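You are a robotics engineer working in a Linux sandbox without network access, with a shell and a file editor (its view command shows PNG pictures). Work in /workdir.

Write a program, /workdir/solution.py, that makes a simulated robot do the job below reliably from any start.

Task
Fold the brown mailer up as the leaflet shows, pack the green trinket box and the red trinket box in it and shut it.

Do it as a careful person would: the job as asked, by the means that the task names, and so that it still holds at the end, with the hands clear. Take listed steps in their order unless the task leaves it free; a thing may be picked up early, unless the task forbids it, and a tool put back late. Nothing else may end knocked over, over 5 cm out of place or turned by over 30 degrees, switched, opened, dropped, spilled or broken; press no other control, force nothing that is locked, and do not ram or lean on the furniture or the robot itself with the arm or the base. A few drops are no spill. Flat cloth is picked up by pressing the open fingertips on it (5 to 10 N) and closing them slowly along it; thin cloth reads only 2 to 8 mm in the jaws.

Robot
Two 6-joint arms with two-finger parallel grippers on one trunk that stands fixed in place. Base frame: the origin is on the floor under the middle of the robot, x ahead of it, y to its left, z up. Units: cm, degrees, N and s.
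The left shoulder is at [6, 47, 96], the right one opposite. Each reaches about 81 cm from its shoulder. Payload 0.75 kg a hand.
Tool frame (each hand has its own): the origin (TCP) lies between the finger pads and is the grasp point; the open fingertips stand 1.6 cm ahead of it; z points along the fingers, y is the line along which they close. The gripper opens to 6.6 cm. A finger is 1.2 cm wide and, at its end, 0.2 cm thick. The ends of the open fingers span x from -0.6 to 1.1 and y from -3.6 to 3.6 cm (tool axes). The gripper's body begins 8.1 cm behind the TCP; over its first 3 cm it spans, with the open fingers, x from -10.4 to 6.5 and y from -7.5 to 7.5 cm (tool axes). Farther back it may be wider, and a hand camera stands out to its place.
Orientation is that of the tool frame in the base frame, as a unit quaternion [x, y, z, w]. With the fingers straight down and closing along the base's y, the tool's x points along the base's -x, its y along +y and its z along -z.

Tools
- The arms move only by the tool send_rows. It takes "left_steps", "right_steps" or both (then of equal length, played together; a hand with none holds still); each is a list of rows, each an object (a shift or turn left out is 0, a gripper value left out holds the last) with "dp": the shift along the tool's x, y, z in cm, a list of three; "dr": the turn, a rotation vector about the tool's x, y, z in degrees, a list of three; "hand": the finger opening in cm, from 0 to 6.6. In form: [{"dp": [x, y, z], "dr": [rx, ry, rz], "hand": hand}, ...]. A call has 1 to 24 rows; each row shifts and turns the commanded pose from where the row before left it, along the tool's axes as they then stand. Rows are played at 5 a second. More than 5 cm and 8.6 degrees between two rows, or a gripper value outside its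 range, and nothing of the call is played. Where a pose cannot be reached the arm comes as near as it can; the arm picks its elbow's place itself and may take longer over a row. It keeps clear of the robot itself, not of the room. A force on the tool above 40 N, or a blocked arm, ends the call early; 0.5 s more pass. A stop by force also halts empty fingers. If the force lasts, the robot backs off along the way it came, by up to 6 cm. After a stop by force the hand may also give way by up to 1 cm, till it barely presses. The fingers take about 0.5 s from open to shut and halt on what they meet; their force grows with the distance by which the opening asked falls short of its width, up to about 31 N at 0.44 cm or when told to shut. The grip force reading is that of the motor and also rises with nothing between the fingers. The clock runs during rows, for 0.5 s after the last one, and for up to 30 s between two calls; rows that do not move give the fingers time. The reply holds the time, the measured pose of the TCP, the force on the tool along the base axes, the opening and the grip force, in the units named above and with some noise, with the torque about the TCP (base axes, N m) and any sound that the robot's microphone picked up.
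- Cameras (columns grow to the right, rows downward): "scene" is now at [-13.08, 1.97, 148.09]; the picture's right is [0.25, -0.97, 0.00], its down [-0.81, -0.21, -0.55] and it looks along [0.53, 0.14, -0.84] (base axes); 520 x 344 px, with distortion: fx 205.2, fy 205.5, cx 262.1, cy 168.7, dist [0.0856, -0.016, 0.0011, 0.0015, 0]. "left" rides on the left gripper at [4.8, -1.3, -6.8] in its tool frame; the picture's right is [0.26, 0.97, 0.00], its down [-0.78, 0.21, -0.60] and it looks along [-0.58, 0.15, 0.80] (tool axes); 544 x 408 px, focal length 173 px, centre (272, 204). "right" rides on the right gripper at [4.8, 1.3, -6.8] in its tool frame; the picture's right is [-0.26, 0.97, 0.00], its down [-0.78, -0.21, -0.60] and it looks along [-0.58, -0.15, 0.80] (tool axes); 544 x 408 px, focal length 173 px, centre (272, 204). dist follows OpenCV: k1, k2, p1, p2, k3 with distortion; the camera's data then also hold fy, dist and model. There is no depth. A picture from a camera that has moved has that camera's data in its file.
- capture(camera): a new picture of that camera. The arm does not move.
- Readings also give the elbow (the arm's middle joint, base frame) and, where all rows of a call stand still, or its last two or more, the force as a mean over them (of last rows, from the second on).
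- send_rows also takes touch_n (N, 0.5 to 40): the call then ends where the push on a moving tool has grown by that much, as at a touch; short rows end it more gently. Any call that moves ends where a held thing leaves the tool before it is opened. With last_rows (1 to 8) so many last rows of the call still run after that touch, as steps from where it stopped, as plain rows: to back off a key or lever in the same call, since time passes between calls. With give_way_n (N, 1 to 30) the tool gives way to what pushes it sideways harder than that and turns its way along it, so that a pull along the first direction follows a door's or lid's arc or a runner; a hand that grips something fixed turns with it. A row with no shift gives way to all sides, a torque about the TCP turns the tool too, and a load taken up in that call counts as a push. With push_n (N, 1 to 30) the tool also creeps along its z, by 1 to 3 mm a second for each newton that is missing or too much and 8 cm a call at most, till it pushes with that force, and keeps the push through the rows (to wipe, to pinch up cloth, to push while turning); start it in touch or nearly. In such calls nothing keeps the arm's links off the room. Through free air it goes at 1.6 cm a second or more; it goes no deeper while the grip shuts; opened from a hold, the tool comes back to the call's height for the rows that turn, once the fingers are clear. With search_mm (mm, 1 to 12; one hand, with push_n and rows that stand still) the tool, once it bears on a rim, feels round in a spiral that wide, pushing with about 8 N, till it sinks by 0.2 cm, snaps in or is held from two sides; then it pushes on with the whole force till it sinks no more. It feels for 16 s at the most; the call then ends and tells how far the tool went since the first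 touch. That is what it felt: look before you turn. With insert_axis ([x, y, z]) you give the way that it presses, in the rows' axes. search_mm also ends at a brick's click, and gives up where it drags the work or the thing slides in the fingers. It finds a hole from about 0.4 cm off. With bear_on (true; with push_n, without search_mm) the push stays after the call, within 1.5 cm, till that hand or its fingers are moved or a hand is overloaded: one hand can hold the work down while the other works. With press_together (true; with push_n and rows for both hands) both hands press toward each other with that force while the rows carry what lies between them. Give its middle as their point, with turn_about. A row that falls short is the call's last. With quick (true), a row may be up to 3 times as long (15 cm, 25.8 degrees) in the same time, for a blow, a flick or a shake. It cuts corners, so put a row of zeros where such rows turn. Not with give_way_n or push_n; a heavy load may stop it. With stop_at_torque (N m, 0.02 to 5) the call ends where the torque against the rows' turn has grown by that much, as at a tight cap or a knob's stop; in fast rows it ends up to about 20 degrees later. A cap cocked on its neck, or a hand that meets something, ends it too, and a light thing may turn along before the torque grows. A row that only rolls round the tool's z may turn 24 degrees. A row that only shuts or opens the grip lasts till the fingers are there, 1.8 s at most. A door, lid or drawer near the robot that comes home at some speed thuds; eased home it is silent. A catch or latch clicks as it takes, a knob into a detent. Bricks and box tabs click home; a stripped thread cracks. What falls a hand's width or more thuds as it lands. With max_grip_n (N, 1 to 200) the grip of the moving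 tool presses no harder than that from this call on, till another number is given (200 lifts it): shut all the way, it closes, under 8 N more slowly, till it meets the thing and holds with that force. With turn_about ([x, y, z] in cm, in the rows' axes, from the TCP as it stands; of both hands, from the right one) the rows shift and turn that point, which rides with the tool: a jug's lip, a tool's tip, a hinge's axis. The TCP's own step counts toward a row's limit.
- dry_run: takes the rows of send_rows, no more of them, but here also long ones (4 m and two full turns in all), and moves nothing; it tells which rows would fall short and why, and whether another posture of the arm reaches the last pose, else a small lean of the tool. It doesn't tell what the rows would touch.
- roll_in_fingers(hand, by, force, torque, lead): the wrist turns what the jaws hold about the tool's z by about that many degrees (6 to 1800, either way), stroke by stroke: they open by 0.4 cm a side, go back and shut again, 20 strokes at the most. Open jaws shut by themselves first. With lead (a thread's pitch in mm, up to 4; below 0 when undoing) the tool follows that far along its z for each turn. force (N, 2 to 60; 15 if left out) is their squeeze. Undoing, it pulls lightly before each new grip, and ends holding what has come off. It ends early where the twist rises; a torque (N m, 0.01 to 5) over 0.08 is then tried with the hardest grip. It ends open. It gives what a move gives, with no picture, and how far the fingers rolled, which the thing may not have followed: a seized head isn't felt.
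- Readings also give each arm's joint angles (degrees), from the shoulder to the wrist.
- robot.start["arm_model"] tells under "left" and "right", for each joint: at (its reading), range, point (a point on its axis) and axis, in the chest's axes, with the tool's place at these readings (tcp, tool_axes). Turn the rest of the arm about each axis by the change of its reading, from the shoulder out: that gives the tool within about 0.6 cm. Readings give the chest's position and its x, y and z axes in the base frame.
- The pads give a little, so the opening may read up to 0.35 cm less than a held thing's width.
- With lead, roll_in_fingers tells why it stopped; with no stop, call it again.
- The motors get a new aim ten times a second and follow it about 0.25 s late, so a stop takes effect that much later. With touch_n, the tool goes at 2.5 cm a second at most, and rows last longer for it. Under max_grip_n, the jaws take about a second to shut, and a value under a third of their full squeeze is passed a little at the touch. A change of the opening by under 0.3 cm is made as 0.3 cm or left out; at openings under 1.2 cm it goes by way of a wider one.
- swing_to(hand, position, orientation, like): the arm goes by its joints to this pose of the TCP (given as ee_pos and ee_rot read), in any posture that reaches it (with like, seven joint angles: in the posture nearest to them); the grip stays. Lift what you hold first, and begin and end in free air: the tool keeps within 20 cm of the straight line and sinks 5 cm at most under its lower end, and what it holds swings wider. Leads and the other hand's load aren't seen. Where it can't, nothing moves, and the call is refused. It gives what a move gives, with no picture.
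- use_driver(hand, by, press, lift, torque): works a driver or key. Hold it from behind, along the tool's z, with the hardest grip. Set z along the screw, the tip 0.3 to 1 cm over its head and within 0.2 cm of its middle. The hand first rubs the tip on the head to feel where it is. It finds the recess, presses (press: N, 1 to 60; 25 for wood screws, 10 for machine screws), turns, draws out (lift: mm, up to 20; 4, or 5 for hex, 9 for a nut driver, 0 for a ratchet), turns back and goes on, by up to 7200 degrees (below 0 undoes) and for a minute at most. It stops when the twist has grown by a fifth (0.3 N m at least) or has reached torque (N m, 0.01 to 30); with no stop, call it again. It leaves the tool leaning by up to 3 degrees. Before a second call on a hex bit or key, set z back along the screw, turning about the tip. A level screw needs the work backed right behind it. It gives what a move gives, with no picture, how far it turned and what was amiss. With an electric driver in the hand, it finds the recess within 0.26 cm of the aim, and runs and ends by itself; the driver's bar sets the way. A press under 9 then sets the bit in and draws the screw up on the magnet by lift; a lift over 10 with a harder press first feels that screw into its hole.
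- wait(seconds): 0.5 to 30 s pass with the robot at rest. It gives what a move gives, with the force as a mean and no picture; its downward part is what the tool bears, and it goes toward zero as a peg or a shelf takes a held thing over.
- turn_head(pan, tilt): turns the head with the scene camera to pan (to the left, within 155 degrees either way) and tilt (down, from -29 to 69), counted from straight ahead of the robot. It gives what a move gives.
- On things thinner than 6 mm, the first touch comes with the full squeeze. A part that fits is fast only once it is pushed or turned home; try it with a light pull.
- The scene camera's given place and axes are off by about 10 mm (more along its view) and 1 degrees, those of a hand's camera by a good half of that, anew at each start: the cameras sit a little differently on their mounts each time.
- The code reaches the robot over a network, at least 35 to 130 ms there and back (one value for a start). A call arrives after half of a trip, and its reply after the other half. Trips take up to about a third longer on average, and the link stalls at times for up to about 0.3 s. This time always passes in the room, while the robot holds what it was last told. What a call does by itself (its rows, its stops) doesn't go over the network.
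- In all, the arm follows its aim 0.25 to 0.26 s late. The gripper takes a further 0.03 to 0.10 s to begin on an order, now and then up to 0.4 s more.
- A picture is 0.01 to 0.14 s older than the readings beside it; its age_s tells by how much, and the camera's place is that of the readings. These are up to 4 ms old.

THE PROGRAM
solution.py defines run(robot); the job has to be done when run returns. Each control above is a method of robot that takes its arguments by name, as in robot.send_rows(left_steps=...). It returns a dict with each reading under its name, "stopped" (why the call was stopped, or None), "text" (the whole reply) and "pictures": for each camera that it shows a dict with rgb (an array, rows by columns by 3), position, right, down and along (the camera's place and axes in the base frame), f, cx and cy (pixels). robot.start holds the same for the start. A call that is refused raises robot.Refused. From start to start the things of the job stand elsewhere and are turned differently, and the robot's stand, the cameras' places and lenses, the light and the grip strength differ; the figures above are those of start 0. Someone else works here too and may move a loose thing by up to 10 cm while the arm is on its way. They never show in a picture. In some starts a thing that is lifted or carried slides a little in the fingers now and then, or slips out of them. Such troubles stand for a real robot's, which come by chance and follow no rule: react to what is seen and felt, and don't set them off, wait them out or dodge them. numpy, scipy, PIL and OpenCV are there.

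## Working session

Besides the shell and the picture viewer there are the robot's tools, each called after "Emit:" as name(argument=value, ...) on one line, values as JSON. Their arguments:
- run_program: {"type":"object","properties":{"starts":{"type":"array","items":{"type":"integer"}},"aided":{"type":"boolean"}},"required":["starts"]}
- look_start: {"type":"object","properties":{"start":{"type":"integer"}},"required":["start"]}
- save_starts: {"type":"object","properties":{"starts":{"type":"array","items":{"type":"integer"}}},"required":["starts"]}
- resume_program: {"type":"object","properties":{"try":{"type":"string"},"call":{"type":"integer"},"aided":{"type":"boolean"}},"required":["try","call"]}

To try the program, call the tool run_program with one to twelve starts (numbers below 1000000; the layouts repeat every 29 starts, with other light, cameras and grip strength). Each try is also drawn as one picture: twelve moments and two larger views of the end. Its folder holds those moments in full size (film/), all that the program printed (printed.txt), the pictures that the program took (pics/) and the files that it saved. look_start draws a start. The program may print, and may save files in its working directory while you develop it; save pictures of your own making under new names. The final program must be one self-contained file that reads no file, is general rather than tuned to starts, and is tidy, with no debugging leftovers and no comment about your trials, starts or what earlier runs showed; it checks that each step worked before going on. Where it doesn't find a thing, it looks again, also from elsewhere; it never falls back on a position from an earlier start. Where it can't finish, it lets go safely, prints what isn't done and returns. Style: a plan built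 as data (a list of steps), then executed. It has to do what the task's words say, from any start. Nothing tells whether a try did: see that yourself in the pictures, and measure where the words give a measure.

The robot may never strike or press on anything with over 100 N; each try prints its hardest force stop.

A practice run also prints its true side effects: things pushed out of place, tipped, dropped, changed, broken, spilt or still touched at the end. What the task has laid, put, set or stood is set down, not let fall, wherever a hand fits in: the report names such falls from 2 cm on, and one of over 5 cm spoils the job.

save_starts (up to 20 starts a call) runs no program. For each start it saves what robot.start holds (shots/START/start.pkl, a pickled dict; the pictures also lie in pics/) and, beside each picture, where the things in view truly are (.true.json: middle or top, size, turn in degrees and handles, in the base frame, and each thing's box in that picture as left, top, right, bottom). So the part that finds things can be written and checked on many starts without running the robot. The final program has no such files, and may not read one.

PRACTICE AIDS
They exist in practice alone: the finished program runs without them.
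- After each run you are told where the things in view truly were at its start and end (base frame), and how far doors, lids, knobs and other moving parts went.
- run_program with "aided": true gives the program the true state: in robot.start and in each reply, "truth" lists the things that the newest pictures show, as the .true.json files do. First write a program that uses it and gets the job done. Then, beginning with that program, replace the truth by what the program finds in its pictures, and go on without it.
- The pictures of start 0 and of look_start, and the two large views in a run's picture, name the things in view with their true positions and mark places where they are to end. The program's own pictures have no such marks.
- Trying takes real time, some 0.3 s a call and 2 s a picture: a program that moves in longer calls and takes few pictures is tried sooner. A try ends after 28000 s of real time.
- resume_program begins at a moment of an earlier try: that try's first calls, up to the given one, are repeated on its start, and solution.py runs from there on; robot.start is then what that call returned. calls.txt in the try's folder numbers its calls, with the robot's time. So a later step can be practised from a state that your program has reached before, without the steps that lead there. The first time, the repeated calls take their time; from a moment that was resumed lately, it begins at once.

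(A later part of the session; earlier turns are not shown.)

```bash
cd /workdir && ls && ls v2 && wc -l v2/*.py solution.py && ls runs | tail -5
```

```text
__pycache__
b.py
build.sh
dev
dev_ctx8
mk.py
pics
runs
shots
solution.py
start0
v2
view
PARTS
arm.py
base.py
calib.py
fold.py
hold.py
kin.py
lib.py
lid.py
main.py
model.py
pack.py
plan.py
rec.py
scene.py
shift.py
sight.py
steps.py
util.py
vision.py
   125 v2/arm.py
    33 v2/base.py
    72 v2/calib.py
   176 v2/fold.py
   121 v2/hold.py
    25 v2/kin.py
     7 v2/lib.py
    78 v2/lid.py
    39 v2/main.py
    85 v2/model.py
    50 v2/pack.py
   175 v2/plan.py
   108 v2/rec.py
    73 v2/scene.py
    75 v2/shift.py
    95 v2/sight.py
    23 v2/steps.py
    40 v2/util.py
    99 v2/vision.py
  1453 solution.py
  2952 total
044_start4
045_start4
046_start4
047_start4
048_start4
```

```bash
cd /workdir && cat b.py && cat v2/base.py v2/kin.py v2/model.py v2/vision.py
```

```text
# usage: b.py [RUN CALL] [stop=text] [extra=file] [detail=0]
import sys,pickle,base64,glob,py_compile
args=[a for a in sys.argv[1:] if '=' not in a]; kw=dict(a.split('=',1) for a in sys.argv[1:] if '=' in a)
src=''.join(open(f'/workdir/v2/{f}.py').read() for f in open('/workdir/v2/PARTS').read().split())
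if args:
    S=pickle.load(open(f'/workdir/runs/{args[0]}/states.pkl','rb')); call=max(c for c in S if c<=int(args[1])); src+='RESUME = %d, %r\n'%(call,base64.b64encode(S[call])); print('resume at call',call)
if 'stop' in kw: src+='STOP = %r\n'%kw['stop']
if 'detail' in kw: src+='DETAIL = %s\n'%kw['detail']
if 'extra' in kw: src+=open('/workdir/v2/'+kw['extra']).read()
open('/workdir/solution.py','w').write(src); py_compile.compile('/workdir/solution.py',doraise=True)
import collections
import contextlib
import copy
import functools
import heapq
import itertools
import math
import numpy as np
import cv2
from scipy.spatial.distance import cdist
from scipy.spatial.transform import Rotation as Rot

def unit(v):
    v = np.asarray(v, float); return v / np.linalg.norm(v)
def frame(z, y=None, x=None):
    z = unit(z)
    if y is not None:
        y = unit(np.asarray(y, float) - z * np.dot(y, z)); x = np.cross(y, z)
    else:
        x = unit(np.asarray(x, float) - z * np.dot(x, z)); y = np.cross(z, x)
    return np.column_stack([x, y, z])
def rv(R): return np.degrees(cv2.Rodrigues(np.ascontiguousarray(R))[0].ravel()) if 0 < np.trace(R) < 2.999 else Rot.from_matrix(R).as_rotvec(degrees=True)
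def rot(v): return cv2.Rodrigues(np.radians(np.asarray(v, float)))[0]
def Rz(a): return rot([0, 0, a])
def ortho(M):
    u, _, vt = np.linalg.svd(M); return u @ vt
def sind(a): return math.sin(math.radians(a))
def cosd(a): return math.cos(math.radians(a))
UP = np.array([0, 0, 1.0])
CAM_R = {'left': ortho(np.array([[0.26, 0.97, 0], [-0.78, 0.21, -0.6], [-0.58, 0.15, 0.8]]).T),
         'right': ortho(np.array([[-0.26, 0.97, 0], [-0.78, -0.21, -0.6], [-0.58, -0.15, 0.8]]).T)}
CAM_P = {'left': np.array([4.8, -1.3, -6.8]), 'right': np.array([4.8, 1.3, -6.8])}
SH = {'left': np.array([6, 47, 96.]), 'right': np.array([6, -47, 96.])}

SIGN = {'left': -1.0, 'right': 1.0}
R_TOOL = np.array([[0, 0, 1.], [0, 1, 0], [-1, 0, 0]])
UPPER, BEND, FORE, HAND = 30.594, 11.31, 30.0, 19.97
def _r(ax, a):
    c, s = math.cos(math.radians(a)), math.sin(math.radians(a))
    if ax == 0: return np.array([[1, 0, 0], [0, c, -s], [0, s, c]])
    if ax == 1: return np.array([[c, 0, s], [0, 1, 0], [-s, 0, c]])
    return np.array([[c, -s, 0], [s, c, 0], [0, 0, 1]])
def chain(h, q):
    s = SIGN[h]; A = _r(2, s * q[0]); B = A @ _r(1, q[1] + BEND); C = A @ _r(1, q[1] + q[2] - 90)
    D = C @ _r(0, s * q[3]); E = D @ _r(1, q[4]); F = E @ _r(0, s * q[5])
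    el = SH[h] + UPPER * B[:, 2]; wr = el + FORE * C[:, 0]; p = wr + HAND * E[:, 0]
    axes = np.array([s * A[:, 2], A[:, 1], A[:, 1], s * C[:, 0], D[:, 1], s * E[:, 0]])
    return p, F @ R_TOOL, axes, np.array([SH[h], SH[h], el, wr, wr, wr])
def ik(h, p, R):
    s = SIGN[h]; w = np.asarray(p) - HAND * R[:, 2] - SH[h]; r = math.hypot(w[0], w[1]); d = math.hypot(r, w[2])
    c = (d * d - UPPER ** 2 - FORE ** 2) / (2 * UPPER * FORE)
    if abs(c) > 1: return None
    e = math.acos(c); a = math.atan2(r, w[2]) - math.atan2(FORE * math.sin(e), UPPER + FORE * math.cos(e))
    head = math.degrees(math.atan2(w[1], w[0])); q1 = math.degrees(a) - BEND; q2 = math.degrees(e) + BEND
    W = (_r(2, head) @ _r(1, q1 + q2 - 90)).T @ R @ R_TOOL.T
    return np.array([s * head, q1, q2, s * math.degrees(math.atan2(W[1, 0], -W[2, 0])), math.degrees(math.acos(max(-1, min(1, W[0, 0])))), s * math.degrees(math.atan2(W[0, 1], W[0, 2]))])
def joints(rep, h):
    j = rep[h + '_joint angles']; return np.array(j[:2] + j[3:], float)

TABLE_Z, THICK = 74.0, 0.28
TRINKET, BOARD = np.array([2.2, 3.2, 1.15]), np.array([7.0, 6.0, 0.3])
def _arc(cx, cy, r, a0, a1, n):
    return [(cx + r * math.cos(a), cy + r * math.sin(a)) for a in np.radians(np.linspace(a0, a1, n))]
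def _sym(half):
    return half + [(-x, y) for x, y in half[::-1]]
def _panels():
    P = {'floor': (None, None, None, _sym([(8.33, -5.65), (8.33, 5.65)])),
         'F': ('floor', (0, -5.65), (-1, 0), _sym(_arc(0, -10.97, 1.0, 80, 0, 4) + [(8.05, -10.97), (8.05, -5.65)])),
         'B': ('floor', (0, 5.65), (1, 0), _sym([(8.05, 5.65), (8.05, 10.94)])),
         'L': ('B', (0, 10.94), (1, 0), _sym([(7.22, 10.94), (7.22, 21.91)])),
         'T': ('L', (0, 21.91), (1, 0), _sym([(6.72, 21.91)] + _arc(4.85, 24.83, 1.87, 0, 90, 5)))}
    ear = [(8.0, 5.98), (12.9, 5.98), (13.35, 6.4), (13.35, 9.2), (10.8, 10.6), (8.0, 10.75)]
    tab = [(19.57, 1.9), (19.9, 2.05), (19.9, 3.8), (19.57, 3.95), (19.57, 5.08), (14.3, 5.35)]
    for side, s in (('l', -1), ('r', 1)):
        for name, parent, x, poly in (
                ('fe', 'F', 8.0, [(x, -y) for x, y in ear[::-1]]), ('be', 'B', 8.0, ear),
                ('o', 'floor', 8.33, [(8.33, -5.65), (9.0, -5.8), (13.63, -5.8), (13.63, 5.8), (9.0, 5.8), (8.33, 5.65)]),
                ('t', side + 'o', 13.63, [(13.63, -5.35), (14.3, -5.35), (14.3, 5.35), (13.63, 5.35)]),
                ('i', side + 't', 14.3, [(x, -y) for x, y in tab[::-1]] + tab),
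                ('w', 'L', 7.2, [(7.2, 11.2), (8.3, 11.65), (9.5, 12.6), (10.5, 14.0), (11.6, 15.9), (11.6, 19.85), (7.2, 21.3)])):
            P[side + name] = (parent, (s * x, 0), (0, -s), [(s * u, v) for u, v in poly][::s])
    return P
PANELS = _panels()
NAMES = list(PANELS)
IDX = {n: i for i, n in enumerate(NAMES)}
SLOTS = [[(sx * x, sy * y) for x, y in ((7.47, 1.8), (7.47, 4.2), (7.95, 4.2), (7.95, 1.8))][::sx * sy] for sx in (1, -1) for sy in (1, -1)]
LINEAGE = np.zeros((len(NAMES), len(NAMES)), bool)
for _n in NAMES[1:]:
    LINEAGE[IDX[_n]] = LINEAGE[IDX[PANELS[_n][0]]]; LINEAGE[IDX[_n], IDX[_n]] = True
def _rim(step=0.45):
    pts, out, owner = [], [], []
    for k, poly in [(IDX[n], PANELS[n][3]) for n in NAMES] + [(0, s) for s in SLOTS]:
        for a, b in zip(np.array(poly), np.roll(poly, -1, 0)):
            L = np.linalg.norm(b - a); n = int(L / step)
            for i in range(n if L > 0.5 else 0):
                pts.append(a + (b - a) * (i + 0.5) / n); out.append([(b - a)[1] / L, -(b - a)[0] / L]); owner.append(k)
    pts, out, n = np.array(pts), np.array(out), len(pts)
    face = np.repeat([1.0, -1.0], n)
    return np.c_[np.tile(pts, (2, 1)), face * THICK / 2], np.c_[np.tile(out, (2, 1)), 0 * face], face, np.tile(owner, 2)
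RIM, RIM_OUT, RIM_FACE, RIM_OWNER = _rim()
LABELS = np.full((840, 840), -1, np.int16)
for _k, _poly in [(IDX[n], PANELS[n][3]) for n in NAMES] + [(-1, s) for s in SLOTS]:
    cv2.fillPoly(LABELS, [np.round((np.array(_poly) + [21, 13]) * 20 * 16).astype(np.int32)], _k, shift=4)

class Mailer:
    """Place of the floor panel and the angle of each crease (0 is flat)."""
    def __init__(s, pos, R, ang=None):
        s.pos = np.array(pos, float); s.R = np.array(R, float); s.ang = np.zeros(len(NAMES)) if ang is None else np.array(ang, float); s.known = {}
    def copy(s, **ang):
        m = Mailer(s.pos, s.R, s.ang)
        for n, a in ang.items(): m[n] = a
        return m
    def __getitem__(s, n): return s.ang[IDX[n]]
    def __setitem__(s, n, a): s.ang[IDX[n]] = a
    @property
    def yaw(s): return math.degrees(math.atan2(s.R[1, 0], s.R[0, 0]))
    def memo(s):
        key = (s.pos.tobytes(), s.R.tobytes(), s.ang.tobytes())
        if s.known.get('key') != key: s.known = {'key': key}
        return s.known
    def frames(s):
        """For each panel: its turn and shift from the flat blank, and its crease's axis and a point on that."""
        if 'frames' in s.memo(): return s.known['frames']
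        n = len(NAMES); R = np.zeros((n, 3, 3)); t = np.zeros((n, 3)); ax = np.zeros((n, 3)); pv = np.zeros((n, 3))
        R[0], t[0] = s.R, s.pos
        for k in range(1, n):
            parent, p, a, _ = PANELS[NAMES[k]]; j = IDX[parent]; p = np.array([*p, 0.0]); a = np.array([*a, 0.0])
            R[k] = R[j] @ (_r(0, a[0] * s.ang[k]) if a[0] else _r(1, a[1] * s.ang[k]))
            pv[k] = R[j] @ p + t[j]; t[k] = pv[k] - R[k] @ p; ax[k] = R[j] @ a
        s.known['frames'] = R, t, ax, pv
        return R, t, ax, pv
    def at(s, name, x, y, z=0.0):
        R, t, _, _ = s.frames(); return R[IDX[name]] @ [x, y, z] + t[IDX[name]]
    def axes(s, name): return s.frames()[0][IDX[name]]
    def placed(s, x, y, yaw): return Mailer([x, y, s.pos[2]], Rz(yaw), s.ang)

def cast(frames, eye, rays):
    """Depth and number of the first panel that each ray meets."""
    R, t = frames[:2]; o = np.einsum('kji,kj->ki', R, eye - t); d = np.einsum('kji,nj->kni', R, rays)
    z = -o[:, None, 2] / np.where(abs(d[..., 2]) < 1e-9, 1e-9, d[..., 2])
    u = np.clip((o[:, None, :2] + d[..., :2] * z[..., None] + [21, 13]) * 20 + 0.5, 0, 839).astype(int)
    z = np.where((LABELS[u[..., 1], u[..., 0]] == np.arange(len(R))[:, None]) & (z > 0), z, np.inf)
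    return z.min(0), z.argmin(0)

TABLE_HUE = np.array([-0.33, 0.08], np.float32)
FINGER = np.array([[1.491, 1.47, -1.5], [0.863, 0.174, 1.516], [0.863, 0, 1.516], [-0.096, 0, 1.491], [-1.675, 0.429, -3.0]])
def sample(img, uv):
    uv = np.asarray(uv, np.float32); flat = uv.reshape(-1, uv.shape[-2], 2) if uv.ndim > 2 else uv[None]
    out = cv2.remap(img, flat[..., 0], flat[..., 1], cv2.INTER_LINEAR, borderMode=cv2.BORDER_REPLICATE)
    return out.reshape(uv.shape[:-1] + img.shape[2:])
def ramp(x, a, b): return np.clip((x - a) / (b - a), 0, 1)
def chroma(rgb):
    g = np.log(cv2.GaussianBlur(rgb.astype(np.float32), (0, 0), 0.7) + 4)
    return np.dstack([g[..., 0] - g[..., 1], g[..., 1] - g[..., 2]])

class View:
    """A picture with the place of its camera."""
    def __init__(s, pic, eye, axes):
        s.rgb = pic['rgb']; s.eye = np.array(eye, float); s.axes = np.array(axes, float)
        s.f = np.array([pic['f'], pic.get('fy', pic['f'])]); s.c = np.array([pic['cx'], pic['cy']]) - 0.5
        s.dist = pic.get('dist'); s.eye0, s.axes0 = s.eye.copy(), s.axes.copy()
        s.info = np.diag(1 / np.array([1.5] * 3 + [4.0] * 3) ** 2)
        s.img = cv2.GaussianBlur(s.rgb.astype(np.float32), (0, 0), 0.5); s.hidden = np.zeros(s.rgb.shape[:2], np.uint8)
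    def project(s, X):
        x = (np.asarray(X) - s.eye) @ s.axes; u = x[..., :2] / np.maximum(x[..., 2:], 0.05)
        if s.dist is not None:
            k1, k2, p1, p2, k3 = s.dist; a, b = u[..., 0], u[..., 1]; r = np.minimum(a * a + b * b, 3.0); k = 1 + r * (k1 + r * (k2 + r * k3))
            u = np.stack([a * k + 2 * p1 * a * b + p2 * (r + 2 * a * a), b * k + p1 * (r + 2 * b * b) + 2 * p2 * a * b], -1)
        return s.c + s.f * u
    def classify(s):
        """How much each pixel looks like card, like something behind it, like the green table; the table gives the white balance."""
        c = chroma(s.rgb); s.lum = lum = s.img.mean(-1); seen = 1.0 - s.hidden; table = (c[..., 0] < -0.18) & (lum > 30) & (s.hidden == 0)
        s.hue = c = c - (np.median(c[table], 0) - TABLE_HUE if table.sum() > 500 else 0); s.bright = np.percentile(lum[table], 80) if table.sum() > 500 else 120.0
        card = ramp(c[..., 0], 0.0, 0.1) * ramp(c[..., 1], 0.05, 0.14) * ramp(c[..., 0], 0.7, 0.55) * ramp(lum, 8, 16)
        green = ramp(c[..., 0], -0.1, -0.22) * ramp(c[..., 1], -0.12, -0.04) * ramp(lum, 8, 14)
        pale = ramp(lum / s.bright, 0.55, 0.75) * ramp(c[..., 0], 0.1, 0.04)
        s.kind = (np.dstack([card, np.maximum(green, pale), green]) * seen[..., None]).astype(np.float32)
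    def inside(s, u, margin=4):
        h, w = s.rgb.shape[:2]
        return (u[..., 0] > margin) & (u[..., 0] < w - 1 - margin) & (u[..., 1] > margin) & (u[..., 1] < h - 1 - margin)

def rim_points(frames, ix):
    R, t = frames[:2]; k = RIM_OWNER[ix]
    return np.einsum('nij,nj->ni', R[k], RIM[ix]) + t[k]
def outline(v, frames):
    """The card's visible contour: rim numbers, pixels, outward normals and whether more card lies behind."""
    R = frames[0][RIM_OWNER]; X = rim_points(frames, slice(None)); d = X - v.eye; z = d @ v.axes[:, 2]
    out = np.einsum('nij,nj->ni', R, RIM_OUT); up = R[:, :, 2] * RIM_FACE[:, None]; u = v.project(X)
    ix = np.flatnonzero(((d * out).sum(1) * (d * up).sum(1) < 0) & (z > 1.5) & v.inside(u))
    X, d, z, u, out, up = X[ix], d[ix], z[ix], u[ix], out[ix], up[ix]
    tang = np.cross(up, out); side = np.cross(d, tang); side /= np.linalg.norm(side, axis=1)[:, None] + 1e-9
    side *= np.sign((side * (out + up)).sum(1))[:, None]
    t2 = v.project(X + 0.02 * tang) - u; length = np.linalg.norm(t2, axis=1) + 1e-9; n = np.c_[t2[:, 1], -t2[:, 0]] / length[:, None]
    n *= np.sign((n * (v.project(X + 0.02 * side) - u)).sum(1))[:, None]
    px = (z / v.f[0])[:, None]; rays = np.vstack([d, d + side * px * 2.5])
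    depth, panel = cast(frames, v.eye, rays); m = len(ix); dist = np.linalg.norm(d, axis=1)
    gap = (depth[m:] - 1) * dist; behind = np.isfinite(gap)
    ok = ((depth[:m] - 1) * dist > -0.25) & (gap > 0.7) & (length > 0.04)
    return ix[ok], u[ok], n[ok], behind[ok]
def find_edges(v, frames, reach, inner=True):
    ix, u, n, behind = outline(v, frames)
    if not inner: ix, u, n, behind = ix[~behind], u[~behind], n[~behind], behind[~behind]
    if len(ix) == 0: return ix, u, n, np.zeros(0)
    s = np.arange(-reach - 3, reach + 4.0); P = u[:, None] + n[:, None] * s[:, None]; t = np.c_[-n[:, 1], n[:, 0]][:, None]
    rgb = sum(sample(v.img, P + k * t) for k in (-1.2, 0, 1.2)) / 3; kind = sample(v.kind, P) * v.inside(P, 0)[..., None]
    before = lambda a: (a[:, 1:-5] + a[:, 2:-4]) / 2; after = lambda a: (a[:, 4:-2] + a[:, 5:-1]) / 2
    card, back = kind[..., 0], kind[..., 1]; lum = np.log(rgb.mean(-1) + 6)
    step = abs(after(lum) - before(lum)); both = np.minimum(before(card), after(card))
    score = np.where(behind[:, None], both * step / (step + 0.1), before(card) * after(back))
    score = score * (1 - 0.4 * (s[3:-3] / (reach + 0.5)) ** 2); k = score.argmax(1); i = np.arange(len(k))
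    win = rgb[i[:, None], k[:, None] + np.arange(7)]; dc = win[:, 5:].mean(1) - win[:, :2].mean(1)
    g = np.maximum((np.diff(win, axis=1) * dc[:, None]).sum(-1), 0); g = np.maximum(g - 0.15 * g.max(1, keepdims=True), 0)
    off = s[k + 3] + (g * (np.arange(6) - 2.5)).sum(1) / (g.sum(1) + 1e-6)
    w = np.where(behind, 0.3 * ramp(score[i, k], 0.25, 0.6), ramp(score[i, k], 0.25, 0.6)); ok = w > 0
    return ix[ok], (u + n * off[:, None])[ok], n[ok], w[ok]

def fit(m, views, spread, reaches=(12, 8, 5, 3, 3), move=(1.0, 3.0), lift=(0.02, 0.1), inner=True):
    """Fit the mailer and the cameras' places to the edges in the views. Returns the mailer and its covariance."""
    m0, m = m, m.copy(); n = len(NAMES); size = 5 + n + 6 * len(views); deg = math.pi / 180
    sd = np.r_[move[0], move[0], lift[0], lift[1], lift[1], move[1], [spread.get(k, spread.get('*', 0.01)) for k in NAMES[1:]]]
    for reach in reaches:
        frames = m.frames(); found = [find_edges(v, frames, reach, inner and reach < 9) for v in views]
        for it in range(3):
            frames = m.frames(); H = np.zeros((size, size)); g = np.zeros(size); own = np.arange(5 + n)
            H[own, own] = 1 / sd ** 2; g[own] = np.r_[m.pos - m0.pos, rv(m.R @ m0.R.T), (m.ang - m0.ang)[1:]] / sd ** 2
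            for j, (v, (ix, target, normal, w)) in enumerate(zip(views, found)):
                cam = 5 + n + 6 * j + np.arange(6); H[np.ix_(cam, cam)] += v.info
                g[cam] += v.info @ np.r_[v.eye - v.eye0, rv(v.axes @ v.axes0.T)]
                v.support = 0.0; v.hits = np.zeros(n)
                if len(ix) == 0: continue
                X = rim_points(frames, ix); u = v.project(X); r = ((u - target) * normal).sum(1)
                G = np.stack([((v.project(X + 0.01 * e) - u) * normal).sum(1) * 100 for e in np.eye(3)], 1)
                hinge = (np.cross(X[:, None] - frames[3][None, 1:], G[:, None]) * frames[2][None, 1:]).sum(-1) * LINEAGE[RIM_OWNER[ix], 1:]
                J = np.c_[G, np.cross(X - m.pos, G) * deg, hinge * deg, -G, -np.cross(X - v.eye, G) * deg]
                scale = max(0.8, reach / 3.5); W = w / (1 + (r / scale) ** 2) ** 2 / (1.2 * scale ** 0.5) ** 2
                both = np.r_[own, cam]; H[np.ix_(both, both)] += J.T @ (J * W[:, None]); g[both] += J.T @ (W * r)
                v.hits = np.bincount(RIM_OWNER[ix], w * (abs(r) < 1.2), n); v.support = float(v.hits.sum())
            d = -np.linalg.solve(H, g)
            m.pos += d[:3]; m.R = rot(d[3:6]) @ m.R; m.ang[1:] += d[6:5 + n]
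            for v, e in zip(views, d[5 + n:].reshape(-1, 6)):
                v.eye = v.eye + e[:3]; v.axes = rot(e[3:]) @ v.axes
    return m, np.linalg.inv(H)
```

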